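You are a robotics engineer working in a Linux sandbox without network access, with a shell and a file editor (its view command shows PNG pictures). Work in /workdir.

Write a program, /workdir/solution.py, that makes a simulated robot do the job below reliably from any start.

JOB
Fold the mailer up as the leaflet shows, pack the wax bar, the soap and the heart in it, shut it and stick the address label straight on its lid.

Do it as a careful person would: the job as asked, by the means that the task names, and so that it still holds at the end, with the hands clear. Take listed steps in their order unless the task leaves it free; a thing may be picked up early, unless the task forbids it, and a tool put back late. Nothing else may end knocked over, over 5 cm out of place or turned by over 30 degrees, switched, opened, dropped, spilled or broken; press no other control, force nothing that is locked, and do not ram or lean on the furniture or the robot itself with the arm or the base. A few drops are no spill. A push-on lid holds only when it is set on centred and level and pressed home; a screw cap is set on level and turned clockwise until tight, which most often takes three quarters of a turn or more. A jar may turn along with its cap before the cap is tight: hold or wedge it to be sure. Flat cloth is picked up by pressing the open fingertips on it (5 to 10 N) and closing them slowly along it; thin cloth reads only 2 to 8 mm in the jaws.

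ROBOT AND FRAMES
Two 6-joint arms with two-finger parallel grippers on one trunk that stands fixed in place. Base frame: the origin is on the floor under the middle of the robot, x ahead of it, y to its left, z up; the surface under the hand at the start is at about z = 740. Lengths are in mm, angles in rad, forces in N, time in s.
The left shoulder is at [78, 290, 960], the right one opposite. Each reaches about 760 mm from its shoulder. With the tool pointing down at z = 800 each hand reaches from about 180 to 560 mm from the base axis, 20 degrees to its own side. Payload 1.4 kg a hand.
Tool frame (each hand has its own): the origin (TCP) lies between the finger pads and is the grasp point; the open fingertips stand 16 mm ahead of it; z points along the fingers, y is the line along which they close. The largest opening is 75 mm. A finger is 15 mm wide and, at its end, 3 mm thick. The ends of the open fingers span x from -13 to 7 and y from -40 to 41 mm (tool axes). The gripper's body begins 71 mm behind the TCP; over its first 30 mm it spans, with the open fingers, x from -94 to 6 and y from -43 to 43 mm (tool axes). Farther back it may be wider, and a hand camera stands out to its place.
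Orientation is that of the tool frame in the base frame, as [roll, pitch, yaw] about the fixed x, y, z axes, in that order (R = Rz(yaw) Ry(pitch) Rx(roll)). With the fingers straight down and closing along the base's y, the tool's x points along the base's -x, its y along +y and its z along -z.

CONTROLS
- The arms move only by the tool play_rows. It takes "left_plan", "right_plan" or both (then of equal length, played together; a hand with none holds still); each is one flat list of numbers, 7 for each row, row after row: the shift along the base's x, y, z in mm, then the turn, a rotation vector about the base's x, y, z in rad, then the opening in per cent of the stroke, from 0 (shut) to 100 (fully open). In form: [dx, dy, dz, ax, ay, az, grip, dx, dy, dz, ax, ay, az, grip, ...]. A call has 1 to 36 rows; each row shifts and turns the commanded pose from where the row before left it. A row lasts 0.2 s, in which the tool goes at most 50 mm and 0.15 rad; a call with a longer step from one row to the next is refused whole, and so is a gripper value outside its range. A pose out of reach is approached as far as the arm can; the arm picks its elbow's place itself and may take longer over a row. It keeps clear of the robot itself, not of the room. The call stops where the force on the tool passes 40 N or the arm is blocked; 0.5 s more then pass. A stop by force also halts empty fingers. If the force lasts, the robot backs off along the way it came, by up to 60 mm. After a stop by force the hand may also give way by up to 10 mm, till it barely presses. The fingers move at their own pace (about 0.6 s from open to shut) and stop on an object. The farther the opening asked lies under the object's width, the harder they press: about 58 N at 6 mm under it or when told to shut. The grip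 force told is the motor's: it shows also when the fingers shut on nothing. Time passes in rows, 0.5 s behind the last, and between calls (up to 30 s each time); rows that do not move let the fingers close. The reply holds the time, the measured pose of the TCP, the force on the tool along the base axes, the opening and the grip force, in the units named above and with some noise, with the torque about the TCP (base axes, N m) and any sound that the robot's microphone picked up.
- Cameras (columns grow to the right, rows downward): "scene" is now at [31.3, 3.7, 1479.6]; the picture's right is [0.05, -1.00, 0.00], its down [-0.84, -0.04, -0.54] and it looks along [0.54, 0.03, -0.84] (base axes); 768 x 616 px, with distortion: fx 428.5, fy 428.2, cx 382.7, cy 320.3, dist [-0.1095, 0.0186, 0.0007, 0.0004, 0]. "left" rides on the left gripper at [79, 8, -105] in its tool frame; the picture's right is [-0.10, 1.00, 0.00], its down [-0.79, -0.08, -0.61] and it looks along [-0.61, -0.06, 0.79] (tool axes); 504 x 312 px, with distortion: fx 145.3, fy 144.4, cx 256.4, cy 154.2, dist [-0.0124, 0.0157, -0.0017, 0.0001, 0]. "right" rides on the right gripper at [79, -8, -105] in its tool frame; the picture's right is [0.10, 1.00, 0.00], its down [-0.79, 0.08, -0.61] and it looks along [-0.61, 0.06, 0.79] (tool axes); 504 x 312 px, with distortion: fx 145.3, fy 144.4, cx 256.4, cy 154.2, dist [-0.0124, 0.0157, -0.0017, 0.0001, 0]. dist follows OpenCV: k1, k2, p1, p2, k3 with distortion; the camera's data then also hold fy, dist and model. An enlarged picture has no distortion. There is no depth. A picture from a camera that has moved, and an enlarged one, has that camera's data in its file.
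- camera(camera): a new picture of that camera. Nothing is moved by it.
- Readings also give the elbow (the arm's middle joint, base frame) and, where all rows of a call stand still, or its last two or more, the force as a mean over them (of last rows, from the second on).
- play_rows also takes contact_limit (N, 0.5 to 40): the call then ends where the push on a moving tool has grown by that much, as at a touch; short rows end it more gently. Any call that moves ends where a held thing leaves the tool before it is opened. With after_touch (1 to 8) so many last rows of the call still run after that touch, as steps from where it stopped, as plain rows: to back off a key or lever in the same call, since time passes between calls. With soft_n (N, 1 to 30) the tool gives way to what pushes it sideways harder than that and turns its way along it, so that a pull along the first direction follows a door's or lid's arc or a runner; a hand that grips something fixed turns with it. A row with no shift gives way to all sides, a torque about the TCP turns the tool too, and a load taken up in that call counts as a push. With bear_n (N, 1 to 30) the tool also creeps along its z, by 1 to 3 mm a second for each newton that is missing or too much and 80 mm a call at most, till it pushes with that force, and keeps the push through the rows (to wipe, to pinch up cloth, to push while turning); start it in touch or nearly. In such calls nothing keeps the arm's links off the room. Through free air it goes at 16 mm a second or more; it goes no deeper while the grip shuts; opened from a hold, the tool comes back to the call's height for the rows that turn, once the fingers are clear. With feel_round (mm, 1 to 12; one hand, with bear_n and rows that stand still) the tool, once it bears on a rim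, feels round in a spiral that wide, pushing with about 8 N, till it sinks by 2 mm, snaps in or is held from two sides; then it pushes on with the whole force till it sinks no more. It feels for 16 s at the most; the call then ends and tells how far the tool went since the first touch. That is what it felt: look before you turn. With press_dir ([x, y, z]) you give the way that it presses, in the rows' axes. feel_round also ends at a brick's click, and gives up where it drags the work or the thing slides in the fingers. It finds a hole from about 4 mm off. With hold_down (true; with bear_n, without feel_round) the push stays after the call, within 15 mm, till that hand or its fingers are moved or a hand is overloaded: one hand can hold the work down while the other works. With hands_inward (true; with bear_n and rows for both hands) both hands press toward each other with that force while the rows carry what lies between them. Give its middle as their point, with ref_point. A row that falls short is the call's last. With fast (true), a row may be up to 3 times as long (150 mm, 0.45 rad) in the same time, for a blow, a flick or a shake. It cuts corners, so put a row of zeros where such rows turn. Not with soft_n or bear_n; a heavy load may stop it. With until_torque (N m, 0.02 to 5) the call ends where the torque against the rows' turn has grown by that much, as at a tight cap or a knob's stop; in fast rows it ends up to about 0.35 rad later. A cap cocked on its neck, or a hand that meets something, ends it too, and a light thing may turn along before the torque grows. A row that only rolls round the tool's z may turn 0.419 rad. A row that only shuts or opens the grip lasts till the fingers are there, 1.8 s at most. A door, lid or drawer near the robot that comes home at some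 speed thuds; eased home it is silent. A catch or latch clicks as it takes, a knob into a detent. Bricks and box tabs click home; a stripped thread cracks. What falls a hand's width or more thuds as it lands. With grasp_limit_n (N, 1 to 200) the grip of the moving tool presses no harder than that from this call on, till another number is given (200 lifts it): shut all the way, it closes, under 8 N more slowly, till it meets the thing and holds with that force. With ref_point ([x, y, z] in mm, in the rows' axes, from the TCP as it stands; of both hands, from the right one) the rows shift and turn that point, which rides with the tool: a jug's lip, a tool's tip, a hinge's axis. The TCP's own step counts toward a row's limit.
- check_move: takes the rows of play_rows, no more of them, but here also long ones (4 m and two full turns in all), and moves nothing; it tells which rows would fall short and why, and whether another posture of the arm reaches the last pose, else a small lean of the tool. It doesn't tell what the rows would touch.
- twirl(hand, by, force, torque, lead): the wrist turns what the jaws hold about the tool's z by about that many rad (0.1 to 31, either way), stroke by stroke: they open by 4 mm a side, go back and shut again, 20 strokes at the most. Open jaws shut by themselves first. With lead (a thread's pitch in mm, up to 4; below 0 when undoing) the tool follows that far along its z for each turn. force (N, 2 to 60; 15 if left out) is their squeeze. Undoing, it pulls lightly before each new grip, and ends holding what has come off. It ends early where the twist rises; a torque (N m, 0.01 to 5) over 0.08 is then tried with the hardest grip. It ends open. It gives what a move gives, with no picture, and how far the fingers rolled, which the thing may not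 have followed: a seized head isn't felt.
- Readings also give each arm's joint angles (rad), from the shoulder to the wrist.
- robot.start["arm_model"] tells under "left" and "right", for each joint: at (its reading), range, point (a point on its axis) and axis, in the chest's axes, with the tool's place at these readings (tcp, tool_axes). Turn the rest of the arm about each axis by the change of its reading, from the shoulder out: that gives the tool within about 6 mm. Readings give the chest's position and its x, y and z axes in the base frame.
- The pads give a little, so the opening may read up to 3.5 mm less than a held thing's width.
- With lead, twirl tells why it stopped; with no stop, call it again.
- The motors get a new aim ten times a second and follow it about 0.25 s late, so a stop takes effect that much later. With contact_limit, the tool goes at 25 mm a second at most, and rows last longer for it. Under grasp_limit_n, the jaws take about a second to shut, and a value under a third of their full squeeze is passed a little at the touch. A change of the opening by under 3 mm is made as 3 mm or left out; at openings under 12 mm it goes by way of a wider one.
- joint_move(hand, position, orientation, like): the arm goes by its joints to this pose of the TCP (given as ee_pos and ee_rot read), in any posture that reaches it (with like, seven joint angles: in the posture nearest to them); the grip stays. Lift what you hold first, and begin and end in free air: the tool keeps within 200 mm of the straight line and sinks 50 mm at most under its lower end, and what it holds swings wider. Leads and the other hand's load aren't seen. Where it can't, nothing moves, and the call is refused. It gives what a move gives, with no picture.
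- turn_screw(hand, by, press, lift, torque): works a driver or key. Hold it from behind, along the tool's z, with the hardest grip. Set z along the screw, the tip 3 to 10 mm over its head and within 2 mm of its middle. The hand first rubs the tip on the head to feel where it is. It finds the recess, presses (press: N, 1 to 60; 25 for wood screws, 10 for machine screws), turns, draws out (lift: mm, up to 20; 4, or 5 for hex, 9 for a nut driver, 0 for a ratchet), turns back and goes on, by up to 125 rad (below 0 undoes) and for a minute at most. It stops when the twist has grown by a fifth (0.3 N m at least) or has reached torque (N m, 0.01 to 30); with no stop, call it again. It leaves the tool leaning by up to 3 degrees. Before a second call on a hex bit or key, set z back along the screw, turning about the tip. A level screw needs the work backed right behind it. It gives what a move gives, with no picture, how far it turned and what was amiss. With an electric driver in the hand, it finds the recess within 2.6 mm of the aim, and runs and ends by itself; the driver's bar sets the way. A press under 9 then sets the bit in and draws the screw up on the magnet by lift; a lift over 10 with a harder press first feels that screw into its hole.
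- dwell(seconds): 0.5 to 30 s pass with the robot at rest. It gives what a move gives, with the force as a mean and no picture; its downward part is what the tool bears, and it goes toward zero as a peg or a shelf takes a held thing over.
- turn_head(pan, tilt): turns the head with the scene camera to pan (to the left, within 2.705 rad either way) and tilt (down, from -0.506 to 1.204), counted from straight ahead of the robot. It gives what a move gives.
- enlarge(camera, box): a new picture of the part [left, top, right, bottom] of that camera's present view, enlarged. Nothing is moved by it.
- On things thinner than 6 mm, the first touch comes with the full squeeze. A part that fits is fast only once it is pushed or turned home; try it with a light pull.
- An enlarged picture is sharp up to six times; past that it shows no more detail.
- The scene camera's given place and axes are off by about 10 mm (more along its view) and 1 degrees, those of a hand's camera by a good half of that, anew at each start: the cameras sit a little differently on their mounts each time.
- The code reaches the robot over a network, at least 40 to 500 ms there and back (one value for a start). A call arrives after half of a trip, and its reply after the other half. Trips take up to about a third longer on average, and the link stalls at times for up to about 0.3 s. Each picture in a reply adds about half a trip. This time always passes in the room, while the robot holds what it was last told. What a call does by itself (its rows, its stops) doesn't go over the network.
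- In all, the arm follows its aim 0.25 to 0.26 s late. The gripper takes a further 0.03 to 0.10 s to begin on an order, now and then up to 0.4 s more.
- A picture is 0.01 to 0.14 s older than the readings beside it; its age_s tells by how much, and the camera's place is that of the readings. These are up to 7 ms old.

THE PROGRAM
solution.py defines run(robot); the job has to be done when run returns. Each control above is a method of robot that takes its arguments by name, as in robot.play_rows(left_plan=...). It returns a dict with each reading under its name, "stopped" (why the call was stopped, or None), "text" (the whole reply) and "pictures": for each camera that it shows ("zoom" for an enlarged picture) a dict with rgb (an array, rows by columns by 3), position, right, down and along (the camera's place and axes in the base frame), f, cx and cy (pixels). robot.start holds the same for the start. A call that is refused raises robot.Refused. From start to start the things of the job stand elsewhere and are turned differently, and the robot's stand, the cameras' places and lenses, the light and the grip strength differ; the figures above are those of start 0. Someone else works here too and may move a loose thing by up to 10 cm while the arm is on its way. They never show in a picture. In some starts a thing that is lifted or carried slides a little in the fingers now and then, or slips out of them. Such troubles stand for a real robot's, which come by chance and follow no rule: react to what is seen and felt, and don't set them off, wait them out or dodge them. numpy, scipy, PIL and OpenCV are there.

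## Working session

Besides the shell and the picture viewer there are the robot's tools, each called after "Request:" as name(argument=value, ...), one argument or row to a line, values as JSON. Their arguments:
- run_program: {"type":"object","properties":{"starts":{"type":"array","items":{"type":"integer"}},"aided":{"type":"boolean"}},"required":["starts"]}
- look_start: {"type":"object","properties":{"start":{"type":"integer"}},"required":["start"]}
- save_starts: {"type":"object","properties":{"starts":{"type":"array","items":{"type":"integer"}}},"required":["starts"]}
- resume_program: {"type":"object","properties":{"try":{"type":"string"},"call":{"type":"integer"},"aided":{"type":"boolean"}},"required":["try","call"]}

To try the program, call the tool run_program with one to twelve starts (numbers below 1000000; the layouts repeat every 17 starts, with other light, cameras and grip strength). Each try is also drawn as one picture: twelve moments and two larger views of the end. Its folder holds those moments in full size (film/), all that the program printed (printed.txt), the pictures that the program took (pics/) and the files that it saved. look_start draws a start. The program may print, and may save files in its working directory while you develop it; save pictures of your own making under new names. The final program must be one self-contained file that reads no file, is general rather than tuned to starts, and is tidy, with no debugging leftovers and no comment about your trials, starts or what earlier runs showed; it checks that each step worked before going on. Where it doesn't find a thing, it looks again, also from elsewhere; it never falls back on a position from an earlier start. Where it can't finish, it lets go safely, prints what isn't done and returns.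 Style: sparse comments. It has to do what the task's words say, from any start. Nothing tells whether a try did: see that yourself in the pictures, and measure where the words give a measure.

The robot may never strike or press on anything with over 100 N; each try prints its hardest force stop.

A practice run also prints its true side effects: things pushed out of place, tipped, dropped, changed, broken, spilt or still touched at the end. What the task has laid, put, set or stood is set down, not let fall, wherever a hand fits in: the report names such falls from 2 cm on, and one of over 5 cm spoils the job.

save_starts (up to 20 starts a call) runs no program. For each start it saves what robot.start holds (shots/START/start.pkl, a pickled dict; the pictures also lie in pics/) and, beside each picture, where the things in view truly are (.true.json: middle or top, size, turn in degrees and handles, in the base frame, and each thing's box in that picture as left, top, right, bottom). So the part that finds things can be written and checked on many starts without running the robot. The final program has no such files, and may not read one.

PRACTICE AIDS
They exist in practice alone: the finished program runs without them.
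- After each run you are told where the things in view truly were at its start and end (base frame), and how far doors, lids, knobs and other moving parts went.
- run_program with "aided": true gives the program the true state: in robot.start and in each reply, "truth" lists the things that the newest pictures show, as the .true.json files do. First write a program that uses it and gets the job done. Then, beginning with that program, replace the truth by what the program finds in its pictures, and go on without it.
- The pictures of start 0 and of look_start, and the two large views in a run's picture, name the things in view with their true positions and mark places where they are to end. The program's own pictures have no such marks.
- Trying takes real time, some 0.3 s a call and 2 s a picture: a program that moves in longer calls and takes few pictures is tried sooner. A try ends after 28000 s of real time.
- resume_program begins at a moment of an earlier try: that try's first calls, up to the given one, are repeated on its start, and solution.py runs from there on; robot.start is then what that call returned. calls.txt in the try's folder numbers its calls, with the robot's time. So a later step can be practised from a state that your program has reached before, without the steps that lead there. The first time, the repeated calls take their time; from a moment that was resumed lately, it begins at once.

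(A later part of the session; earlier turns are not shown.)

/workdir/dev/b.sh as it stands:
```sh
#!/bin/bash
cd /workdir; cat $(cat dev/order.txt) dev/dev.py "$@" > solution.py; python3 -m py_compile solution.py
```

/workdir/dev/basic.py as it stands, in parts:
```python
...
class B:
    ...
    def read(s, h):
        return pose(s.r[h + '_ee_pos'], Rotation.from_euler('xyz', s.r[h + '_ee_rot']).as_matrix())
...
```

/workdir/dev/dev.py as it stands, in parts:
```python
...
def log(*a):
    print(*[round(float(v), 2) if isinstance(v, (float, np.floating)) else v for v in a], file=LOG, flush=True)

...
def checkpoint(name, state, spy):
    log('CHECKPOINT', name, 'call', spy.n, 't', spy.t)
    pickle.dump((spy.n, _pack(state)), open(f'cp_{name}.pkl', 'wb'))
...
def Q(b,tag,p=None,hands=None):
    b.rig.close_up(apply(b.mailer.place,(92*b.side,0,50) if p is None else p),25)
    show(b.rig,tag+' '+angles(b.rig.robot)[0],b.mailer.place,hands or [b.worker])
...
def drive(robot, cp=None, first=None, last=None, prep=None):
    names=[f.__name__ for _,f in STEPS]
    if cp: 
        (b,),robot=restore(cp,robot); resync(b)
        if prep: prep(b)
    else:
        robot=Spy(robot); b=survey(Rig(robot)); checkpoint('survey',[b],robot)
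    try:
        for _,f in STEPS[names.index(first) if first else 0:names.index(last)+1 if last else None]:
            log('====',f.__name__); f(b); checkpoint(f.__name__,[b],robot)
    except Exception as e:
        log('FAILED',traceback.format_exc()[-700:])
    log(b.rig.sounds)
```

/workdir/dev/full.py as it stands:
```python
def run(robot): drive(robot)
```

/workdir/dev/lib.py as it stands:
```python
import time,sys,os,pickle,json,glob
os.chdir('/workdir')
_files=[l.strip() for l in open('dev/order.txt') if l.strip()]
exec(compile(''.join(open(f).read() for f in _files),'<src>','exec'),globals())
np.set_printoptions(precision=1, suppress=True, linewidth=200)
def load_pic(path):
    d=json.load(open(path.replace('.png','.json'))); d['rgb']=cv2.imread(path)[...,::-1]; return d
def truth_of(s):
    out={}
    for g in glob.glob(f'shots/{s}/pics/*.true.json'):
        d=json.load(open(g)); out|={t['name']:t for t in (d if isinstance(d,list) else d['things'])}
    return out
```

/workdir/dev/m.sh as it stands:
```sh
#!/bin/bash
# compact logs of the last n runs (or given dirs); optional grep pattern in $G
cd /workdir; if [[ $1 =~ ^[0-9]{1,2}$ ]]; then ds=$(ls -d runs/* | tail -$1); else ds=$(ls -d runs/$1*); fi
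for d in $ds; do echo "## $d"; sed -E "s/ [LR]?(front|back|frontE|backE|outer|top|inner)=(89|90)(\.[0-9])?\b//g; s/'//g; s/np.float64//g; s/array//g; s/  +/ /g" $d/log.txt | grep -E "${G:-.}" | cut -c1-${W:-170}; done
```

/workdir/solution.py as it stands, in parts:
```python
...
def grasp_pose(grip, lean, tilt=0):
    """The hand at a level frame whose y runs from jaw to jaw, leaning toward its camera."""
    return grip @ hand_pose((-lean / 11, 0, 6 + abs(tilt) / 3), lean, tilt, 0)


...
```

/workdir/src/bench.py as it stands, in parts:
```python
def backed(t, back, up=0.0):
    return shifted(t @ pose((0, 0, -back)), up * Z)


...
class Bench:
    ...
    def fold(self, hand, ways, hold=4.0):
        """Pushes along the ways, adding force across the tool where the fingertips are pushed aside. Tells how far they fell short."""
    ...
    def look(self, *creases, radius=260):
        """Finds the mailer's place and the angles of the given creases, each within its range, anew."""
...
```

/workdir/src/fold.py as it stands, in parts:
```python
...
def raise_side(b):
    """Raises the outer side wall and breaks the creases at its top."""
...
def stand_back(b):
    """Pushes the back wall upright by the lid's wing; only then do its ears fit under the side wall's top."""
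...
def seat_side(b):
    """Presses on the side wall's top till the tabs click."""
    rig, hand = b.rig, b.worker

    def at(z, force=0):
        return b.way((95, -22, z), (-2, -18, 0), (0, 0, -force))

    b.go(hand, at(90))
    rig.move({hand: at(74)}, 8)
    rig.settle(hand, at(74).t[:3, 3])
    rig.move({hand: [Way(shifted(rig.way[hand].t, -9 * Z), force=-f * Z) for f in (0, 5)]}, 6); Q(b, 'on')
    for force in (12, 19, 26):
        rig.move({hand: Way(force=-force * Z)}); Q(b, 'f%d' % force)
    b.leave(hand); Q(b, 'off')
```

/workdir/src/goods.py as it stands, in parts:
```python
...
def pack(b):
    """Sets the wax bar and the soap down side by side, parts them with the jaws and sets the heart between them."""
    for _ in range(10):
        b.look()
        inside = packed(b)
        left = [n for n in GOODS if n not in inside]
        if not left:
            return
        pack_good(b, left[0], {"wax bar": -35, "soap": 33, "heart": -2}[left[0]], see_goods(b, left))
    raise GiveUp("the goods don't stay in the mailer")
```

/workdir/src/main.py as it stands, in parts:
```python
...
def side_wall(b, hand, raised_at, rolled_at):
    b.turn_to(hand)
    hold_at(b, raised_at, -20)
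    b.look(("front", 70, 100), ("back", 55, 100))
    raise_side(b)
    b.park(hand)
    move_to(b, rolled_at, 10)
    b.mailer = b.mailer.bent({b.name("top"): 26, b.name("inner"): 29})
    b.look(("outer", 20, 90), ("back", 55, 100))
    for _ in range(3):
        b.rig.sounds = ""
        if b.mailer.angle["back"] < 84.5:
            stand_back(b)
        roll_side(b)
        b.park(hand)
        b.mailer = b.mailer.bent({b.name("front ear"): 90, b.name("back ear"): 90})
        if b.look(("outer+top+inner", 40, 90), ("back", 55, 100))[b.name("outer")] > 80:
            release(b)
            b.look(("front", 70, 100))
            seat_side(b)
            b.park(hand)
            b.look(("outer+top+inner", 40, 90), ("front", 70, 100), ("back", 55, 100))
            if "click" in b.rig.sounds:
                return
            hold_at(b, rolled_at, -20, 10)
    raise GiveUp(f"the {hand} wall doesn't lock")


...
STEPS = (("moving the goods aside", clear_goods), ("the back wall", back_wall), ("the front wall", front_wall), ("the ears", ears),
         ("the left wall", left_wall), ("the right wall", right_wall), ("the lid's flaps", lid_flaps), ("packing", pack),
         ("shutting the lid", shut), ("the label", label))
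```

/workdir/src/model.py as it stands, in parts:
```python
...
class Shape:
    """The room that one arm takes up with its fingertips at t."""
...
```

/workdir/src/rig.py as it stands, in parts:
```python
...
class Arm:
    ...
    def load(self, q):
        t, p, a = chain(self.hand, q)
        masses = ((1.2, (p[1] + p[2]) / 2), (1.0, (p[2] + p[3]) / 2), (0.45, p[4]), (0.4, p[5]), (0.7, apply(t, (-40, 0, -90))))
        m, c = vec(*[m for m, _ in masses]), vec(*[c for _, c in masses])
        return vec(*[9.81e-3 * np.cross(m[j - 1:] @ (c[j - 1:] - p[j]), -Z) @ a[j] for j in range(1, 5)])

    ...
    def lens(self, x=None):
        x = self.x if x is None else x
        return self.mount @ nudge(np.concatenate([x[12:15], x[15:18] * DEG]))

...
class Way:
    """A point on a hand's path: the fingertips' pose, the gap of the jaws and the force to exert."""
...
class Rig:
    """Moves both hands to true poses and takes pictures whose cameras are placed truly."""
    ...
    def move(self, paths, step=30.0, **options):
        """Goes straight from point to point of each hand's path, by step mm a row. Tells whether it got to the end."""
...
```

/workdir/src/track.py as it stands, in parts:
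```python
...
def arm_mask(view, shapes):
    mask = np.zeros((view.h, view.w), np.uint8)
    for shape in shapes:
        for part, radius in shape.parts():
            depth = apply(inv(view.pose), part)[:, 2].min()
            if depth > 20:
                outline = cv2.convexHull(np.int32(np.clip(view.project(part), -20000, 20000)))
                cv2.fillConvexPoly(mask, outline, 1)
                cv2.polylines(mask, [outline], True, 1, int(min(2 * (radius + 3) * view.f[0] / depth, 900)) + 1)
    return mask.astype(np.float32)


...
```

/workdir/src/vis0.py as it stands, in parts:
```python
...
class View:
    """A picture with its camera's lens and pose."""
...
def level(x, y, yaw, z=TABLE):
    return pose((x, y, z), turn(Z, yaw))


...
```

View /workdir/pics/a.png

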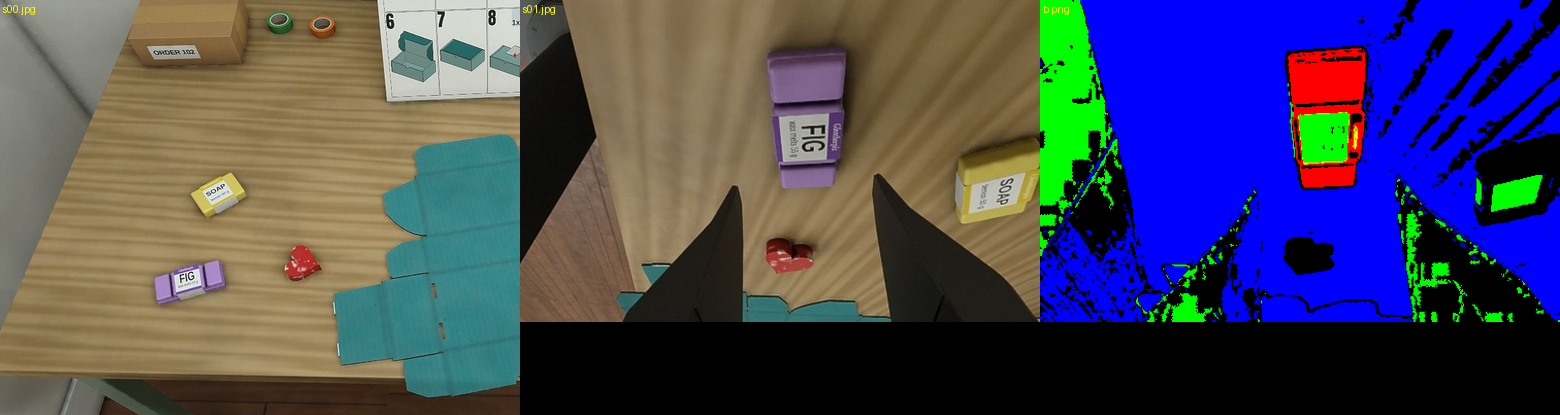

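```bash
cd /workdir; cat dev/dry.py; cat > /tmp/t.py <<'E'
exec(open('/workdir/dev/lib.py').read())
st=pickle.load(open('shots/9/start.pkl','rb'))
class Rb: start=st
rig=Rig(Rb)
t=backed(grasp_pose(level(403,387,111+90),15),25,35)
t=backed(grasp_pose(level(403,387,111),15),25,35)
arm=rig.arm[L]
im=cv2.imread('runs/063_start9/s01.jpg')[...,::-1]
k=504/250
v=View(dict(rgb=im,f=145.3*k,cx=(256.4-130)*k,cy=(154.2-50)*k,right=X,down=Y,along=Z,position=(0,0,0)))
v.pose=t@arm.lens()
m=arm_mask(v,[Shape(arm,t,65)])
im=im.copy(); im[m>.5]//=3
cv2.imwrite('pics/a.png',im[...,::-1])
E
python3 /tmp/t.py
```

```text
exec(open('/workdir/dev/lib.py').read())
def log(*a): print(*a)
def show(*a): pass
def checkpoint(*a): pass
def S(b,tag,*a,**k): print('--',tag)
P=Q=S
REST={'front':79,'back':78,'front ear':98,'back ear':98,'wing':90,'tuck':80,'lid':0,'outer':51,'top':26,'inner':29}
class FakeRobot:
    def __getattr__(s,k): return lambda **kw: {'text':'','stopped':None}
class Dry(Rig):
    quiet=True
    def __init__(s):
        s.robot=FakeRobot(); s.arm={h:Arm(h) for h in HANDS}; s.way={h:Way(PARK[h],0) for h in HANDS}; s.ang={}; s.sounds=''; s.rel=None; s.worst={}
    def at(s,h): return s.way[h].t
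    def width(s,h): return max(s.way[h].gap,2.5)
    def force(s,h): return s.way[h].force
    def heard(s,r): pass
    def settle(s,*a,**k): pass
    def check(s,ways,ang,moving):
        m=s.b.mailer.bent(ang); poses=m.poses(); out={}
        sh={h:Shape(s.arm[h],w.t,w.gap) for h,w in ways.items()}; cmd={}
        for h,w in ways.items():
            q,_=s.arm[h].joints(w.t); cmd[h]=Shape(s.arm[h],s.arm[h].tip(q+s.arm[h].lever(q)@w.force/s.GAIN),w.gap) if w.force.any() else sh[h]
        for h,w in ways.items():
            k=h[0].upper()
            if not s.carrying:
              for n in PANELS:
                d=apply(poses[n],PANELS[n].dots); r=np.min([np.linalg.norm(d-apply(w.t,(0,j*w.gap/2,0)),axis=1) for j in (1,-1)],0); ok=(r>14)&(r<330)
                if ok.any(): out[k+':'+n]=(sh[h].distance(d[ok])-1.35-np.minimum(8,0.1*r[ok]-1)).min()
            if h in moving:
                bl=sh[h].balls()[:-7]
                out[k+' room']=min(sh[h].room,cmd[h].room+.08)*100-12; out[k+' table']=sh[h].off_table()-8; out[k+' trunk']=cmd[h].off_trunk()-12
                out[k+' feeder']=(np.maximum(bl[:,1]+270,bl[:,2]-820)-bl[:,3]).min()-8; out[k+' leaflet']=(680+0.2*(bl[:,2]-740)-bl[:,0]-bl[:,3]).min()-10
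        out['apart']=min(sh[L].apart(sh[R]),cmd[L].apart(cmd[R]))-15
        return out
    carrying=False
    def move(s,paths,step=30,joint=False,**kw):
        paths={h:p if isinstance(p,list) else [p] for h,p in paths.items() if p is not None}
        for i,(here,there) in enumerate(s.legs(paths)):
            a0=s.ang; a1=dict(a0)
            for p in paths.values(): a1|=getattr(p[min(i,len(p)-1)],'angles',{})
            worst={}
            for u in ((.25,.5,.75,1) if joint else (.5,1)):
                ways=dict(s.way)
                for h,w in there.items():
                    t=blend(here[h].t,w.t,u)
                    if joint: qa,qb=(s.arm[h].joints(x.t)[0] for x in (here[h],w)); t=s.arm[h].tip(qa+(qb-qa)*u)
                    ways[h]=Way(t,w.gap,w.force)
                for k,v in s.check(ways,{n:a0.get(n,s.b.mailer.angle[n])*(1-u)+a*u for n,a in a1.items()},there).items(): worst[k]=min(worst.get(k,99),v)
            s.ang=a1; s.way|=there
            bad=sorted((v,k) for k,v in worst.items() if v<0)
            for v,k in bad: s.worst[k]=min(s.worst.get(k,0),v)
            if s.quiet!=2 and (bad or not s.quiet):
                print(' '.join(f"{h[0].upper()}{np.round(apply(inv(s.b.mailer.place),w.t[:3,3])).astype(int)} q{np.round(np.degrees(s.arm[h].joints(w.t)[0])).astype(int)}" for h,w in there.items()),'J' if joint else '',', '.join(f'{k} {v:.0f}' for v,k in bad[:5]))
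        return True
    def travel(s,paths,**kw): return s.move(paths,joint=True)
class DryBench(Bench):
    def push(s,part,angles,*a,**k):
        w=super().push(part,angles,*a,**k); w.angles={s.name(n):v for n,v in angles.items()}; return w
    def fold(s,hand,ways,hold=0): s.rig.move({hand:ways}); return 0
    def look(s,*cr,**k):
        s.mailer=s.mailer.bent({s.name(n):REST[n.replace('left ','').replace('right ','')] for c in cr for n in c[0].split('+')}); s.rig.ang={}; return s.mailer.angle
    def carry(s,*a,**k):
        s.rig.carrying=True; r=super().carry(*a,**k); s.rig.carrying=False; return r
def bench(place,angles,edge=200,quiet=True):
    r=Dry(); r.quiet=quiet; r.b=DryBench(r,Mailer(place,angles),edge); return r.b

def summary(b,drop='^$'): return ', '.join(f'{k} {v:.0f}' for k,v in sorted(b.rig.worst.items(),key=lambda kv:kv[1]) if not re.search(drop,k))
```

View /workdir/pics/a.png

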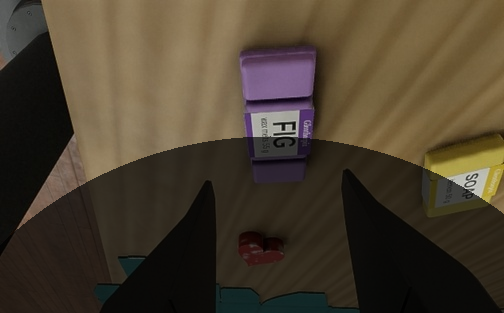

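```bash
cd /workdir; head -c 600 runs/068_start4/calls.txt; echo; sed -n 230,330p runs/068_start4/calls.txt | cut -c1-70 | paste - - - | column -t -s$'\t' | cut -c1-200; W=210 dev/m.sh 068 | sed -n '/left_wall/,$p' | head -120
```

```text
1 3.7 s play_rows
2 5.0 s turn_head
3 5.2 s camera
4 5.5 s camera
5 6.0 s enlarge
6 10.2 s play_rows
7 10.4 s camera
8 10.8 s enlarge
9 13.5 s play_rows
10 13.7 s camera
11 18.2 s play_rows
12 18.3 s camera
13 21.1 s play_rows
14 21.3 s camera
15 25.3 s play_rows
16 25.5 s camera
17 28.9 s play_rows
18 29.0 s camera
19 31.3 s play_rows
20 31.5 s camera
21 34.5 s play_rows
22 34.7 s camera
23 39.3 s play_rows
24 39.5 s camera
25 44.5 s play_rows
26 48.4 s play_rows
27 48.5 s camera
28 49.0 s enlarge
29 51.6 s play_rows
30 51.8 s camera
31 56.3 s play_rows
32 56.4 s camera
33 59.2 s play_rows
34
==== left_wall
look 0.97 [400.9 -0.7 -90.4] front=86.6 back=69.2 LfrontE=97.3 LbackE=94.0 RfrontE=94.6 RbackE=92.5 @=(412, 1, 741, -90, 0)
240 under front=82 Router=4 @=(410, 2, 756, -90, 7) L[-210.6 -40.3 3.4] e[ 1.4 -2.3 -3.6] f[-2. -0.3 1.9] g0.0
242 down front=87 Linner=4 Ltop=4 Louter=8 Router=1 @=(411, 1, 741, -90, 0) L[-210.7 -40.4 3.3] e[ 1.3 -2.4 -3.7] f[-2. -0.3 1.9] g0.0
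256 up Ltop=44 Linner=61 Louter=91 LbackE=97 L[-81.3 -34. 53.2] e[-2.3 0.3 -0.8] f[-0.8 -0.3 -2.9] g57.1
258 rest Linner=32 Ltop=27 Louter=51 L[-174.7 -35.5 134.9] e[ 1.7 -0.5 -1.2] f[-1.2 -0.3 1.1] g21.3
look 0.95 [399.4 -0.6 -90.4] front=86.6 back=69.8 LfrontE=97.3 LbackE=94.0 Louter=54.0 Ltop=26.0 Linner=29.0 RfrontE=94.6 RbackE=92.5 LbackE=94 @=(411, 1, 742, -90, 0)
265 stand @=(412, -2, 741, -91, 0) L[-129.5 37.1 117.5] e[-12.3 7.3 -3.5] f[ 2.6 -1.9 -0.5] g59.8
269 cup Ltop=33 Linner=37 Louter=91 L[-76. -37.2 68.1] e[ 3.3 -2.2 -0.9] f[-0.8 -0.7 0.7] g53.9
274 over Ltop=66 Linner=65 back=85 L[-77.1 -36.6 38.2] e[ 2.7 -1.6 1.3] f[ 1.4 0.4 -3.2] g40.6
276 low LfrontE=93 Linner=80 Ltop=84 L[-87.8 -33.1 14.6] e[4.6 1.9 1.6] f[-0.1 -0. -0.7] g31.5
278 shut Linner=111 Ltop=69 @=(412, -2, 742, -91, 0) L[-91.9 -34.3 14. ] e[2.1 0.7 0. ] f[ 0.3 -0.6 0.5] g8.5
280 open Linner=104 @=(412, -2, 741, -91, 0) L[-89.3 -34.3 16.8] e[ 2.6 0.7 -1.2] f[-0.3 -0.4 1.1] g14.8
282 light Linner=110 @=(412, -2, 742, -91, 0) L[-92. -34.8 16.9] e[-0.1 0.2 -1.1] f[ 0.3 -0.5 0.8] g8.8
284 down Ltop=71 @=(412, -2, 741, -91, 0) L[-92.3 -35.9 15.9] e[-0.4 -0.9 10.9] f[ 1.5 1.1 -6.8] g8.8
286 off Ltop=69 L[-109.5 -36.9 120.4] e[ 0.5 -1.9 -4.6] f[-1.2 -0.7 2.7] g69.5
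look 0.96 [400.8 -4.6 -90.9] front=86.6 back=85.1 Louter=50.6 Ltop=52.1 Linner=57.1 RfrontE=94.6 RbackE=92.5 Linner=64 LbackE=88
291 cup Ltop=44 @=(412, -2, 741, -90, 0) L[-78.8 -36.3 66. ] e[ 0.5 -1.3 -2.9] f[-0.3 -1. 0.9] g55.4
296 over Linner=78 Ltop=58 L[-80.5 -37.5 33.5] e[-0.7 -2.5 -3.5] f[ 1.9 0.1 -0.6] g40.2
298 low Linner=97 Ltop=70 L[-93.4 -35.2 11.9] e[-1. -0.2 -1.1] f[ 0.6 -0.3 0.7] g28.9
300 shut Linner=114 Ltop=66 @=(412, -3, 741, -90, 0) L[-94.7 -36.4 12.3] e[-0.7 -1.4 -1.7] f[ 0.3 -0.7 1.3] g8.5
302 open Linner=108 L[-93.7 -34. 13.7] e[ 1.1 1. -4.3] f[-0.5 -0.5 2.6] g14.7
304 light Linner=110 Ltop=70 @=(412, -3, 742, -90, 0) L[-95.4 -34.5 14.5] e[-0.7 0.5 -3.5] f[-0.1 -0.7 2.2] g8.8
306 down Linner=104 Ltop=76 @=(412, -3, 741, -90, 0) L[-95. -35.7 13.1] e[-0.3 -0.7 8.1] f[ 1. 0.8 -4.9] g8.8
308 off L[-109.1 -35.9 123.2] e[ 0.9 -0.9 -1.8] f[-0.7 -0.8 1.5] g69.8
look 0.82 [400.8 -5.2 -90.6] front=86.6 back=84.8 Louter=88.6 Ltop=88.3 Linner=88.1 RfrontE=94.6 RbackE=92.5 
look 0.88 [400.5 -4.6 -90.8] front=86.3 back=84.8 Louter=88.6 Ltop=88.3 Linner=88.1 RfrontE=94.6 RbackE=92.5 
320 on Ltop=79 Linner=101 front=83 L[-93.7 -22.8 68.4] e[ 1.6 -2. 0.9] f[-0.2 0.5 -6. ] g0.0
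 TEXT 321 heard: click, click
322 f12 Linner=99 front=88 back=88 L[-93.5 -22.1 68. ] e[ 1.8 -1.3 0.5] f[ -0.1 0. -12.7] g0.0
324 f19 Linner=91 L[-93.8 -21.7 66.8] e[ 1.5 -1. -0.7] f[ 0.1 -0.4 -19.1] g0.0
326 f26 Ltop=91 L[-97.5 -22.9 62.1] e[-2.2 -2.1 -5.4] f[ 0.4 -1.9 -24. ] g0.0
328 off L[-96.1 -29.2 139.5] e[ 0.4 -0.3 -1.6] f[-0. -0.2 0.6] g0.0
look 0.81 [400.5 -4.4 -90.8] front=87.6 back=88.2 Ltop=87.0 Linner=87.1 RfrontE=94.6 RbackE=92.5 
CHECKPOINT left_wall call 330 t 623.0
==== right_wall
look 0.91 [395.3 148.4 -90.2] front=88.4 back=88.2 Ltop=87.0 Linner=87.1 RfrontE=94.6 RbackE=92.5 @=(405, 151, 742, -90, 0)
go right 5 0.0
340 under @=(405, 150, 764, -89, 6) R[212.1 -37.3 6.1] e[ 0.1 0.7 -0.9] f[ 0.1 -0. 0.3] g0.0
342 down Rinner=4 Rtop=4 Router=8 @=(404, 153, 742, -89, 0) R[211.9 -37.3 5.7] e[-0.1 0.7 -1.3] f[ 0.4 -0. 0.5] g0.0
356 up Rtop=92 Rinner=14 Router=84 R[ 84. -34.4 52.3] e[ 5.1 -0.2 -1.8] f[ 0. -0.1 -3.3] g57.1
358 rest Rinner=2 Rtop=51 R[178.5 -34.1 136.3] e[2.1 0.9 0.2] f[-1.1 0.1 -0.7] g19.5
look 0.73 [403.8 62.6 -89.5] front=88.4 back=88.6 Ltop=87.0 Linner=87.1 RfrontE=94.6 RbackE=92.5 Router=49.6 Rtop=26.0 Rinner=29.0 @=(414, 64, 742, -89, 1)
go right 1 0.0
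365 cup Rtop=62 R[ 78.6 -34.9 68.3] e[-0.7 0.1 -0.7] f[-1.2 -0.1 -0.5] g53.5
370 over Rtop=100 Rinner=21 @=(414, 64, 742, -89, 0) R[ 78.4 -35.3 42.3] e[-1.4 -0.3 5.4] f[-3.1 1.1 -5.9] g40.4
372 low Rinner=69 Rtop=92 R[ 88.5 -31.7 20.1] e[-4. 3.3 7.1] f[-0.1 0.5 -2.7] g31.2
374 shut Rinner=104 Rtop=76 @=(414, 65, 741, -89, 0) R[ 93.7 -31.8 19.9] e[-0.3 3.2 5.9] f[-1.4 0.2 -2.7] g8.8
376 open Rinner=100 Rtop=80 @=(414, 65, 742, -89, 0) R[ 94.7 -35. 17. ] e[ 1. 0. -1.] f[-0.5 -0. 0.2] g14.8
 TEXT 377 heard: click, click
378 light R[ 94.3 -34.7 17.2] e[ 0.6 0.3 -0.8] f[-0.3 -0.1 0.2] g9.3
380 down Rtop=82 R[ 94.5 -36.3 4.9] e[ 0.8 -1.3 -0.1] f[-0.2 0.3 -0.2] g9.4
382 off Rinner=98 R[110.5 -34.4 123.1] e[ 0.5 0.6 -1.9] f[ 0.1 -0.2 0.8] g70.0
look 0.68 [403.9 62.1 -89.4] front=88.4 Ltop=87.0 Linner=87.1 Router=81.9 Rtop=85.7 Rinner=85.8 
look 0.65 [403.3 58.4 -89.6] front=88.6 Ltop=87.0 Linner=87.1 Router=81.9 Rtop=85.7 Rinner=85.8 @=(413, 61, 741, -89, 0)
go right 6 0.0
394 on R[ 93.7 -22.5 67.5] e[-1.8 -0.8 2.6] f[ 0.2 0.4 -6.2] g0.0
396 f12 Rtop=88 Rinner=92 R[ 94.8 -21.2 66.4] e[-0.6 0.4 1.4] f[ 0. -0.1 -12.6] g0.0
398 f19 Rtop=92 Rinner=88 R[ 94.7 -20.6 65.4] e[-0.7 1. 0.4] f[ -0.1 -0.6 -19.1] g0.0
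400 f26 @=(413, 61, 742, -89, 0) R[ 96.4 -21.8 63.6] e[ 0.9 -0.2 -1.3] f[ -0.1 -1.2 -25.7] g0.0
402 off @=(414, 61, 741, -89, 0) R[ 96.9 -29. 141.5] e[ 1.3 -0.9 -1.1] f[ 0. -0.4 0.4] g0.0
go right 1 0.0
look 0.79 [403.5 58.4 -89.5] Ltop=87.0 Linner=87.1 
CHECKPOINT right_wall call 404 t 754.0
heard: click, clickbash: column: command not found
```

```bash
cd /workdir; python3 - <<'E'
import re
def sub(f,a,b):
    s=open(f).read(); assert s.count(a)==1,(f,a,s.count(a)); open(f,'w').write(s.replace(a,b))
sub('src/track.py','if depth > 20:','if depth > 20 + 2 * radius:')
sub('src/main.py','''    b.look(("front", 70, 100), ("back", 55, 100))
    raise_side(b)''','''    if b.look(("front", 70, 100), ("back", 55, 100))["back"] < 84.5:
        stand_back(b)
    raise_side(b)''')
sub('src/fold.py','''    for force in (12, 19, 26):
        rig.move({hand: Way(force=-force * Z)}); Q(b, 'f%d' % force)
''','''    for force in (12, 19, 26):
        if force < 20 or "click" not in rig.sounds:
            rig.move({hand: Way(force=-force * Z)}); Q(b, 'f%d' % force)
''')
sub('dev/dev.py','''    try:
        for _,f in STEPS[names.index(first) if first else 0:names.index(last)+1 if last else None]:
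            log('====',f.__name__); f(b); checkpoint(f.__name__,[b],robot)
    except Exception as e:
        log('FAILED',traceback.format_exc()[-700:])
''','''    for _,f in STEPS[names.index(first) if first else 0:names.index(last)+1 if last else None]:
        try:
            log('====',f.__name__); f(b); checkpoint(f.__name__,[b],robot)
        except Exception as e:
            log('FAILED',traceback.format_exc()[-700:])
            if f.__name__!='pack': break
''')
sub('src/goods.py','''    for _ in range(10):
        b.look()
        inside''','''    for _ in range(5):
        b.look()
        inside''')
E
dev/b.sh dev/full.py
```

```text
(no output)
```

Request:
run_program(
  starts=[9],
  aided=true,
)

```text
start 9: the program ran to its end; ended at 1000 s after 524 calls; force stops 0; side effects: order box front is still touched; picture: runs/069_start9/film.png
truly, at the start (base frame, mm): mailer middle [396.0, -48.0, 741.0], turned -78.0 degrees; wax bar middle [411.0, 388.0, 748.0], turned -70.0 degrees; mailer inside top [400.0, -48.0, 743.0], turned -78.0 degrees; soap middle [561.0, 380.0, 748.0], turned -51.0 degrees; heart middle [442.0, 232.0, 748.0], turned -10.0 degrees; address label middle [577.0, -362.0, 815.0], turned -81.0 degrees; mailer left inner wall middle [354.0, 146.0, 741.0], turned to 0.0 degrees (shut 90.0, open 0.0); mailer left wall top middle [361.0, 113.0, 741.0], turned to 0.0 degrees (shut 90.0, open 0.0); mailer left outer wall middle [368.0, 79.0, 741.0], turned to -0.0 degrees (shut 90.0, open 0.0); mailer left front ear middle [283.0, 51.0, 741.0], turned to -0.0 degrees (shut 90.0, open 0.0); mailer left back ear middle [457.0, 89.0, 741.0], turned to 0.0 degrees (shut 90.0, open 0.0); mailer right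 inner wall middle [438.0, -243.0, 741.0], turned to 0.0 degrees (shut 90.0, open 0.0); mailer right front ear middle [334.0, -186.0, 741.0], turned to -0.0 degrees (shut 90.0, open 0.0); mailer left lid wing middle [549.0, 97.0, 741.0], turned to 0.0 degrees (shut 90.0, open 0.0); mailer right wall top middle [430.0, -210.0, 741.0], turned to 0.0 degrees (shut 90.0, open 0.0); mailer right outer wall middle [423.0, -176.0, 741.0], turned to -0.0 degrees (shut 90.0, open 0.0)
truly, at the end (base frame, mm): mailer middle [409.0, 61.0, 742.0], turned -89.0 degrees; wax bar middle [484.0, 467.0, 748.0], turned 22.0 degrees; mailer inside top [413.0, 61.0, 743.0], turned -89.0 degrees; soap middle [561.0, 380.0, 748.0], turned -51.0 degrees; heart middle [383.0, 468.0, 748.0], turned 120.0 degrees; address label middle [577.0, -362.0, 815.0], turned -81.0 degrees; mailer front wall middle [350.0, 60.0, 773.0], turned to 90.0 degrees (shut 90.0, open 0.0); mailer left inner wall middle [408.0, 153.0, 773.0], turned to 88.5 degrees (shut 90.0, open 0.0); mailer left wall top middle [408.0, 157.0, 805.0], turned to 90.8 degrees (shut 90.0, open 0.0); mailer left outer wall middle [408.0, 160.0, 773.0], turned to 89.6 degrees (shut 90.0, open 0.0); mailer left back ear middle [441.0, 157.0, 772.0], turned to 89.5 degrees (shut 90.0, open 0.0); mailer back wall middle [469.0, 62.0, 773.0], turned to 89.6 degrees (shut 90.0, open 0.0); mailer right front ear middle [378.0, -34.0, 772.0], turned to 89.5 degrees (shut 90.0, open 0.0); mailer right inner wall middle [411.0, -30.0, 773.0], turned to 86.8 degrees (shut 90.0, open 0.0); mailer right wall top middle [411.0, -34.0, 804.0], turned to 92.6 degrees (shut 90.0, open 0.0); mailer right outer wall middle [411.0, -37.0, 773.0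], turned to 89.6 degrees (shut 90.0, open 0.0)
truly, parts that move: mailer left inner wall turns from 90 (shut) to 0 (open) degrees: 0 at the start, -5.5 to 103.6 on the way, 88.5 at the end; mailer left wall top turns from 90 (shut) to 0 (open) degrees: 0 at the start, -0.1 to 93.5 on the way, 90.8 at the end; mailer left outer wall turns from 90 (shut) to 0 (open) degrees: -0 at the start, -0 to 90.6 on the way, 89.6 at the end; mailer left front ear turns from 90 (shut) to 0 (open) degrees: -0 at the start, -4.3 to 164 on the way, 89.5 at the end; mailer left back ear turns from 90 (shut) to 0 (open) degrees: 0 at the start, -31.7 to 159.6 on the way, 89.5 at the end; mailer right inner wall turns from 90 (shut) to 0 (open) degrees: 0 at the start, 0 to 102.7 on the way, 86.8 at the end; mailer right front ear turns from 90 (shut) to 0 (open) degrees: -0 at the start, -4.3 to 162.2 on the way, 89.5 at the end; mailer left lid wing turns from 90 (shut) to 0 (open) degrees: 0 at the start, 0 to 1 on the way, 0.9 at the end
```

```bash
cd /workdir; W=190 dev/m.sh 069 | grep -v "^go " | sed -E 's/ e\[[^]]*\]//g' | awk '/==== left_wall/{p=1} {print}' | cut -c1-165
```

```text
## runs/069_start9
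calibrated left [2.2 1. 2. 0.6 1.1 1.4 1.1 0.8] True
calibrated right [0.9 0.9 1. 0.7 1.4 1.5 1.3 0.3 0.8] True
survey 291.4 [-17.2 -0.8 -0. ] [404.0 -48.0 -78.0] 
CHECKPOINT survey call 45 t 77.8
==== clear_goods
good wax bar 0.86 (([404.2, 386. ]), 111)
good soap 0.8 (([552.7, 378.5]), 129)
good heart 1.17 (([434.2, 231.5]), -12)
park wax bar (41, 15, 0) [470. 462. 740.] 0
good wax bar 0.45 (([401.2, 396.5]), 108)
good wax bar 0.87 (([476.2, 464. ]), 21)
good soap 0.8 (([552.7, 378.5]), 129)
good heart 1.17 (([435.7, 231.5]), -9)
park heart (51, 15, 0) [370. 462. 740.] 0
good heart 0.92 (([434.2, 228.5]), -12)
good wax bar 0.87 (([476.2, 464. ]), 21)
good soap 0.8 (([552.7, 378.5]), 129)
good heart 1.21 (([375.7, 465.5]), 117)
CHECKPOINT clear_goods call 70 t 130.6
==== back_wall
plan [387.1 -48.9 -78.0] -> [432.3 10.0 -78.0] [-165. 15.] [150. -30.]
74 stroke L[431.7 196.2 743.4] f[ 1.4 2.3 -4.2] g0.0 R[ 436.3 -132.6 743.2] f[ 3.6 4.5 -7.8] g0.0
plan [430.8 10.3 -79.5] -> [479.2 -28.0 -0.0] [-105. 120.] [ -15. -105.]
79 stroke L[358.1 20.6 743.3] f[-0.7 -1.9 -3.8] g0.0 R[ 548.9 -111.6 745.1] f[ 3.8 1.7 -6. ] g0.0
plan [470.7 -37.5 -24.7] -> [414.2 -10.0 -0.0] [-45. 210.] [ 15. -105.]
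84 stroke L[311.4 202.1 742.1] f[-2.2 -0. -3.6] g0.0 R[422.4 -98.2 744.3] f[-0.3 2.8 -5.1] g0.0
plan [422.9 -0.2 -5.7] -> [414.2 -10.0 0.0] [ 30. 210.] [ -30. -105.]
89 stroke L[427.9 197.1 744. ] f[-1.8 -0.7 -4.5] g0.0 R[ 383.2 -121. 743.1] f[ 0.4 -2.1 -4.3] g0.0
100 under tuck flap=4 lid=12 back=13 @=(422, -10, 742, -1, 0) L[-26.9 258.7 74.9] f[-2.1 0.2 1.4] g0.0
look 0.79 [413.9 -10.2 -1.1] back=12.5 lid=12.6 tuck=4.0 
106 over back=148 lid=0 LbackE=-30 tuck flap=-1 @=(423, -12, 741, -2, 0) L[-30.1 6.1 35.2] f[ 0.6 -4.9 -11.8] g0.0
look 0.95 [414.6 -12.7 -1.8] back=84.0 LbackE=-13.1 RbackE=-12.6 LbackE=-13
119 over LbackE=-32 L[-31.1 20. 27.4] f[ -0. -5.5 -11.7] g0.0
look 0.87 [414.7 -12.7 -1.8] back=87.1 LbackE=-15.0 RbackE=-16.0 LbackE=-15
CHECKPOINT back_wall call 124 t 260.5
==== front_wall
look 0.77 [426.4 49.1 -24.3] front=16.0 back=84.2 LbackE=-15.0 RbackE=-16.0 front=17 back=84 LbackE=-11 @=(435, 50, 741, -24, 0)
148 over L[-32.9 13.6 2.6] f[ -0.2 -0.1 -23.1] g15.4 R[-33.7 -29.1 29.2] f[-0.2 6.3 -5.5] g0.0
149 snap 9 front=137 LfrontE=-4 RfrontE=-4
look 0.74 [426.5 49.8 -24.3] front=78.0 back=84.4 LbackE=-15.0 RbackE=-16.0 
CHECKPOINT front_wall call 154 t 327.2
==== ears
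look 0.87 [401.4 47.1 -89.2] front=86.8 back=84.0 LbackE=-15.0 RbackE=-16.0 LfrontE=-1 front=87 RfrontE=-1 @=(410, 48, 742, -89, 0)
175 front ear L[-58.9 -60.9 37.5] f[-0. -0.3 -7.9] g2.9 R[ 55.9 -45. 35.7] f[-0.3 -0.7 -0.3] g0.0
176 snap 12 RfrontE=162 RbackE=-11 @=(411, 49, 742, -88, 0)
177 rest L[-58.9 -60.9 37.5] f[-0. -0.3 -7.9] g2.9 R[118.3 -20.1 96.5] f[ 0.7 -0.1 0.8] g0.0
178 snap 13 RfrontE=94 @=(411, 49, 742, -89, 0)
193 back ear L[-59.2 -61.2 37.5] f[ 0. -0.3 -8. ] g2.8 R[53.2 44. 29.6] f[-0.1 0.5 -0.2] g0.0
194 snap 14 RbackE=157 back=72 @=(410, 49, 741, -89, 0)
195 rest L[-59.2 -61.3 37.5] f[-0. -0.3 -8. ] g2.8 R[119. 14.5 90.4] f[ 0.8 -0.3 0.8] g0.0
196 snap 15 RbackE=92 @=(410, 49, 742, -89, 0)
look 0.94 [401.4 48.2 -89.3] front=86.8 back=73.0 LbackE=-15.0 RfrontE=95.0 RbackE=92.1 
look 0.93 [401.2 48.2 -89.5] front=79.2 back=73.0 LbackE=-15.0 RfrontE=95.0 RbackE=92.1 @=(410, 49, 741, -89, 0)
look 0.9 [384.7 0.4 -89.5] front=86.5 back=73.3 LbackE=-15.0 RfrontE=95.0 RbackE=92.1 @=(393, 1, 741, -89, 0)
222 front ear L[-56.9 -42.9 35.4] f[ 0.6 -0.8 -0.3] g0.0 R[ 60. -61.7 35.6] f[ 0.8 -0.4 -6.8] g2.8
223 snap 19 LfrontE=164 @=(395, -2, 741, -91, 0)
224 rest L[-118. -24.4 99.4] f[ 0.7 0.3 -0.7] g0.0 R[ 60. -61.7 35.6] f[ 0.8 -0.3 -6.8] g2.8
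225 snap 20 LfrontE=96
240 back ear L[-53.5 50.7 32.5] f[ 0.1 0.5 -0.2] g0.0 R[ 60.3 -61.9 35.5] f[ 0.7 -0.3 -7. ] g2.8
241 snap 21 LbackE=160 back=69 @=(394, -1, 741, -90, 0)
242 rest L[-118.5 19.7 100.4] f[ 0.3 -0.1 -0. ] g0.0 R[ 60.3 -61.9 35.5] f[ 0.7 -0.3 -7. ] g2.8
243 snap 22 LbackE=93
look 0.94 [385.7 -1.8 -90.0] front=86.5 back=69.9 LfrontE=96.4 LbackE=93.4 RfrontE=95.0 RbackE=92.1 
look 0.96 [387.1 -3.2 -90.3] front=79.3 back=69.8 LfrontE=96.4 LbackE=93.4 RfrontE=95.0 RbackE=92.1 RfrontE=92 @=(395, -3, 741, -90, 0)
CHECKPOINT ears call 248 t 510.1
==== left_wall
look 0.98 [400.1 0.1 -90.1] front=87.2 back=70.6 LfrontE=96.4 LbackE=93.4 RfrontE=95.0 RbackE=92.1 @=(408, 1, 741, -90, 0)
258 stand back=91 @=(410, -2, 741, -91, 0) L[-129.9 35.8 119.5] f[ 3.3 -1.2 -1.8] g59.9
263 under front=82 Router=4 back=85 @=(408, 0, 757, -90, 8) L[-214. -39.2 7.2] f[ 1.4 0.6 -0.8] g0.0
265 down front=87 Linner=4 Ltop=4 Louter=8 Router=1 @=(410, -1, 741, -90, 0) L[-214.2 -39.4 7. ] f[ 1.4 0.6 -0.8] g0.0
279 up Ltop=88 Linner=13 Louter=87 LbackE=95 L[-80.9 -34.9 51.6] f[-0.9 0.4 -2.4] g56.7
281 rest Linner=2 Ltop=49 Louter=49 L[-178.3 -33.8 137.3] f[ 1. 0. -1.1] g11.8
look 0.74 [400.2 -1.3 -90.0] front=87.2 back=85.0 LfrontE=96.4 LbackE=93.4 Louter=53.7 Ltop=26.0 Linner=29.0 RfrontE=95.0 RbackE=92.1 LbackE=93 @=(409, -1, 741, -90,
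288 cup Ltop=4 Linner=-6 L[-79.2 -33.6 69.2] f[ 2.3 0. -0.9] g54.0
293 over Ltop=31 Louter=81 Linner=0 @=(409, -1, 742, -90, 0) L[-84.7 -37.8 37.8] f[ 4. 0.9 -4.7] g42.0
295 low Ltop=53 Linner=7 L[-97.3 -35.5 28.4] f[ 0.9 1.4 -7.6] g41.2
297 shut LfrontE=94 Louter=61 Ltop=64 L[-111.3 -37.5 23.9] f[ 3.6 1.2 -7.3] g40.0
299 shut L[-111.6 -37.5 23.6] f[ 3.4 1.1 -7. ] g39.8
301 shut LfrontE=91 L[-111.8 -37.8 23.9] f[ 3.7 1. -7.2] g39.8
303 open LfrontE=86 Louter=57 Ltop=66 L[-116.3 -36.1 22.8] f[ 1.3 0.9 -3.8] g39.5
305 light L[-115.7 -36. 22.6] f[ 0.8 0.8 -3.4] g39.8
307 down LfrontE=83 Louter=44 Ltop=85 Linner=9 @=(409, -1, 741, -90, 0) L[-119.9 -36.8 6.1] f[ 1.1 0.8 -1.9] g48.9
309 off Linner=1 Ltop=45 LfrontE=85 Louter=50 L[-110.7 -34.6 123.3] f[ 0. -0.2 0.8] g69.6
look 0.67 [400.3 -1.4 -89.9] front=87.2 back=84.9 Louter=46.1 Ltop=50.9 Linner=52.4 RfrontE=95.0 RbackE=92.1 
314 cup Ltop=61 Linner=3 L[-78.8 -34.2 67. ] f[ 1.1 0.1 -0.2] g54.0
319 over LfrontE=92 Ltop=94 Linner=27 L[-79.3 -34.7 40.6] f[ 2.5 0.6 -5.2] g41.0
321 low Linner=69 Ltop=92 L[-90.6 -30. 15.8] f[ 0.1 -0. -1. ] g32.6
323 shut Linner=104 Ltop=77 L[-94.9 -31.4 15.5] f[ 1. -0.2 -0.8] g8.7
325 open Linner=100 Ltop=79 @=(409, -1, 742, -90, 0) L[-96.4 -32.3 15.9] f[ 0.3 -0.2 0.9] g14.7
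 TEXT 326 heard: click, click
327 light back=87 @=(409, -1, 741, -90, 0) L[-96. -31.8 17.2] f[ 0.3 -0.2 0.4] g9.0
329 down L[-95.5 -32. 12.9] f[ 1. 0.7 -4.7] g9.0
331 off @=(409, -1, 742, -90, 0) L[-112.3 -36. 121.2] f[-0.2 -0.2 1.6] g70.8
look 0.51 [400.4 -1.8 -90.0] front=87.2 back=88.3 Louter=81.7 Ltop=93.5 Linner=93.5 RfrontE=95.0 RbackE=92.1 
look 0.7 [400.4 -2.0 -89.9] front=87.1 back=88.3 Louter=81.7 Ltop=93.5 Linner=93.5 RfrontE=95.0 RbackE=92.1 @=(409, -1, 741, -90, 0)
343 on L[-95. -22.6 65.8] f[ 0.1 -0.2 -4.7] g0.0
345 f12 Ltop=87 Linner=92 L[-94.1 -21.9 65.4] f[ 0. -0.6 -11.4] g0.0
347 f19 Ltop=91 Linner=88 L[-95. -21. 65.2] f[ 0.3 -1. -18.2] g0.0
349 off @=(409, -2, 741, -90, 0) L[-96.1 -25. 143.1] f[ 0.2 -0.7 1. ] g0.0
look 0.77 [400.5 -2.3 -89.9] front=87.6 back=88.5 Louter=88.9 Ltop=87.2 Linner=87.2 RfrontE=95.0 RbackE=92.1 
CHECKPOINT left_wall call 351 t 688.9
==== right_wall
look 0.92 [398.1 150.3 -89.5] front=88.6 back=88.5 Louter=88.9 Ltop=87.2 Linner=87.2 RfrontE=95.0 RbackE=92.1 @=(406, 151, 742, -89, 0)
361 under @=(410, 150, 768, -89, 6) R[215.3 -36.4 4.6] f[-1.7 0.4 -0.7] g0.0
363 down Rinner=3 Rtop=3 Router=7 @=(406, 155, 742, -89, 0) R[214.5 -37.6 4.6] f[-1.2 0.4 -0.4] g0.0
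377 up Rtop=92 Rinner=16 Router=86 R[ 83. -34.3 49.7] f[ 1.3 -0. -2. ] g57.5
379 rest Rinner=4 Rtop=51 R[177.7 -34.3 136.5] f[-0.4 -0.2 -0.5] g2.5
look 0.91 [400.9 64.5 -89.8] front=88.6 back=88.6 Louter=88.9 Ltop=87.2 Linner=87.2 RfrontE=95.0 RbackE=92.1 Router=51.2 Rtop=26.0 Rinner=29.0 @=(409, 64, 742, -89, 
386 cup Rtop=59 R[ 78.6 -34.1 68. ] f[-1.2 0.1 -0.5] g55.2
391 over Rtop=100 Rinner=25 R[ 79.3 -35.5 38.8] f[-2.4 0.6 -4. ] g40.5
393 low Rinner=69 Rtop=92 @=(409, 65, 742, -89, 0) R[ 88.1 -31.6 17.8] f[ 0.2 -0.1 -1.5] g31.8
395 shut Rinner=103 Rtop=78 @=(409, 65, 741, -89, 0) R[ 94.6 -32.4 17.8] f[-1. -0.1 -1.7] g8.7
397 open Rinner=99 Rtop=80 @=(409, 65, 742, -89, 0) R[ 97.7 -33.6 17.1] f[-0.2 -0.4 0.4] g14.7
399 light R[ 96.1 -32.5 17. ] f[ 0.2 -0.4 0.7] g8.7
401 down @=(409, 65, 741, -89, 0) R[ 96.7 -33. 16.3] f[-1.3 1. -5.7] g8.7
403 off @=(409, 65, 742, -89, 0) R[113.2 -34.9 122.9] f[ 0.1 -0.2 0.5] g69.7
look 0.67 [401.0 63.9 -89.5] front=88.6 Louter=88.9 Ltop=87.2 Linner=87.2 Router=81.5 Rtop=87.5 Rinner=87.4
look 0.65 [401.1 63.7 -89.6] front=88.7 Louter=88.9 Ltop=87.2 Linner=87.2 Router=81.5 Rtop=87.5 Rinner=87.4 @=(409, 65, 741, -90, 0)
415 on R[ 95.8 -22.8 66.4] f[ 0.1 0.2 -5.1] g0.0
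417 f12 Rtop=85 Rinner=94 R[ 94.6 -22.8 65.7] f[ 0.1 -0.1 -11.9] g0.0
419 f19 Rtop=92 Rinner=87 R[ 94. -22.9 64.1] f[ 0.2 -0.8 -18.4] g0.0
421 f26 @=(409, 65, 742, -90, 0) R[ 96.4 -23.1 63. ] f[ -0. -1.4 -25. ] g0.0
423 off @=(409, 65, 741, -90, 0) R[ 95.5 -26.4 139.2] f[-0.1 -0.8 1.4] g0.0
look 0.79 [401.2 63.7 -89.6] Louter=88.9 Ltop=87.2 Linner=87.2 
433 cup @=(409, 62, 742, -89, 0) R[ 78.1 -35.7 66.9] f[-0.4 -0. 0.2] g53.8
438 over R[ 78.1 -34.5 32.2] f[-0.8 -0.2 0.1] g40.9
440 low R[ 90.5 -32.1 13.8] f[-0.1 -0.2 -0.1] g30.1
442 shut R[ 93. -35.1 10.8] f[-0. -0.4 1.7] g8.7
444 open R[ 94.6 -34.6 17.4] f[ 0. -0.1 0.3] g14.7
446 light R[ 93.3 -35.1 17.9] f[-0.1 -0.2 0.1] g8.8
448 down R[ 93.5 -35.3 4.1] f[ 0. -0. 0.3] g9.2
450 off R[113.1 -35.7 122.7] f[ 0.1 -0.1 0.5] g70.8
look 0.9 [401.8 62.1 -89.2] Louter=88.9 Ltop=87.2 Linner=87.2 Router=88.6 
look 0.77 [402.8 61.1 -88.9] Louter=88.9 Ltop=87.2 Linner=87.2 Router=88.6 @=(411, 62, 741, -89, 0)
462 on R[ 95.2 -21.2 66. ] f[ 0.2 0.1 -5.3] g0.0
464 f12 R[ 93.2 -22.3 65.3] f[ 0.3 -0.1 -12.3] g0.0
466 f19 Rinner=87 R[ 94.5 -23.3 63.5] f[ 0.2 -0.8 -18.7] g0.0
468 f26 @=(411, 62, 742, -89, 0) R[ 96.8 -22. 61.7] f[ -0. -1.6 -24.8] g0.0
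470 off @=(411, 62, 741, -89, 0) R[ 94.8 -26.3 142. ] f[-0.1 0.3 -0.3] g0.0
look 0.78 [402.9 60.7 -88.7] Louter=88.9 Ltop=87.2 Linner=87.2 
480 cup @=(409, 61, 742, -89, 0) R[ 79. -34.8 65.6] f[-0.3 -0.1 0.4] g54.2
485 over R[ 79. -35. 31.9] f[-0.7 -0.2 0.3] g41.3
487 low R[ 90.9 -33.3 12.1] f[-0.3 -0.2 0.4] g33.5
489 shut @=(409, 61, 741, -89, 0) R[ 94.3 -35.9 11.6] f[-0.4 -0.2 1.1] g8.8
491 open @=(409, 61, 742, -89, 0) R[ 94.6 -33.9 16.1] f[-0. -0.1 0.8] g14.8
493 light R[ 95.2 -32.5 17.7] f[-0.1 -0.2 0.2] g8.8
495 down R[ 94.9 -34.3 4.6] f[-0.1 0.2 -0. ] g9.2
497 off R[111.8 -34.4 121.9] f[ 0.5 -0.5 1.3] g70.8
look 0.9 [401.1 60.9 -89.6] Louter=88.9 Ltop=87.2 Linner=87.2 Router=88.7 
look 0.76 [401.5 60.2 -89.5] Louter=88.9 Ltop=87.2 Linner=87.2 Router=88.7 @=(409, 61, 741, -89, 0)
509 on R[ 93.8 -22.1 65.7] f[ 0.1 -0. -4.7] g0.0
511 f12 R[ 94.6 -20.9 65. ] f[ -0. -0.5 -11.3] g0.0
513 f19 Rtop=92 Rinner=87 @=(409, 61, 742, -89, 0) R[ 94.2 -21. 64.4] f[ -0.1 -0.9 -18.2] g0.0
515 f26 R[ 94.9 -22.1 63.1] f[ -0. -1.5 -24.9] g0.0
517 off @=(409, 61, 741, -89, 0) R[ 94.7 -26.9 142.1] f[ 0.1 -0.2 0.2] g0.0
look 0.78 [401.5 60.1 -89.4] Louter=88.9 Ltop=87.2 Linner=87.2 Rtop=91.0 
FAILED Traceback (most recent call last):
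 File "solution.py", line 1961, in drive
 log(====,f.__name__); f(b); checkpoint(f.__name__,[b],robot)
 ~^^^
 File "solution.py", line 1812, in right_wall
 side_wall(b, R, level(400, 150, -90), level(400, 60, -90))
 ~~~~~~~~~^^^^^^^^^^^^^^^^^^^^^^^^^^^^^^^^^^^^^^^^^^^^^^^^^
 File "solution.py", line 1804, in side_wall
 raise GiveUp(f"the {hand} wall doesnt lock")
<run_path>.GiveUp: the right wall doesnt lock
```

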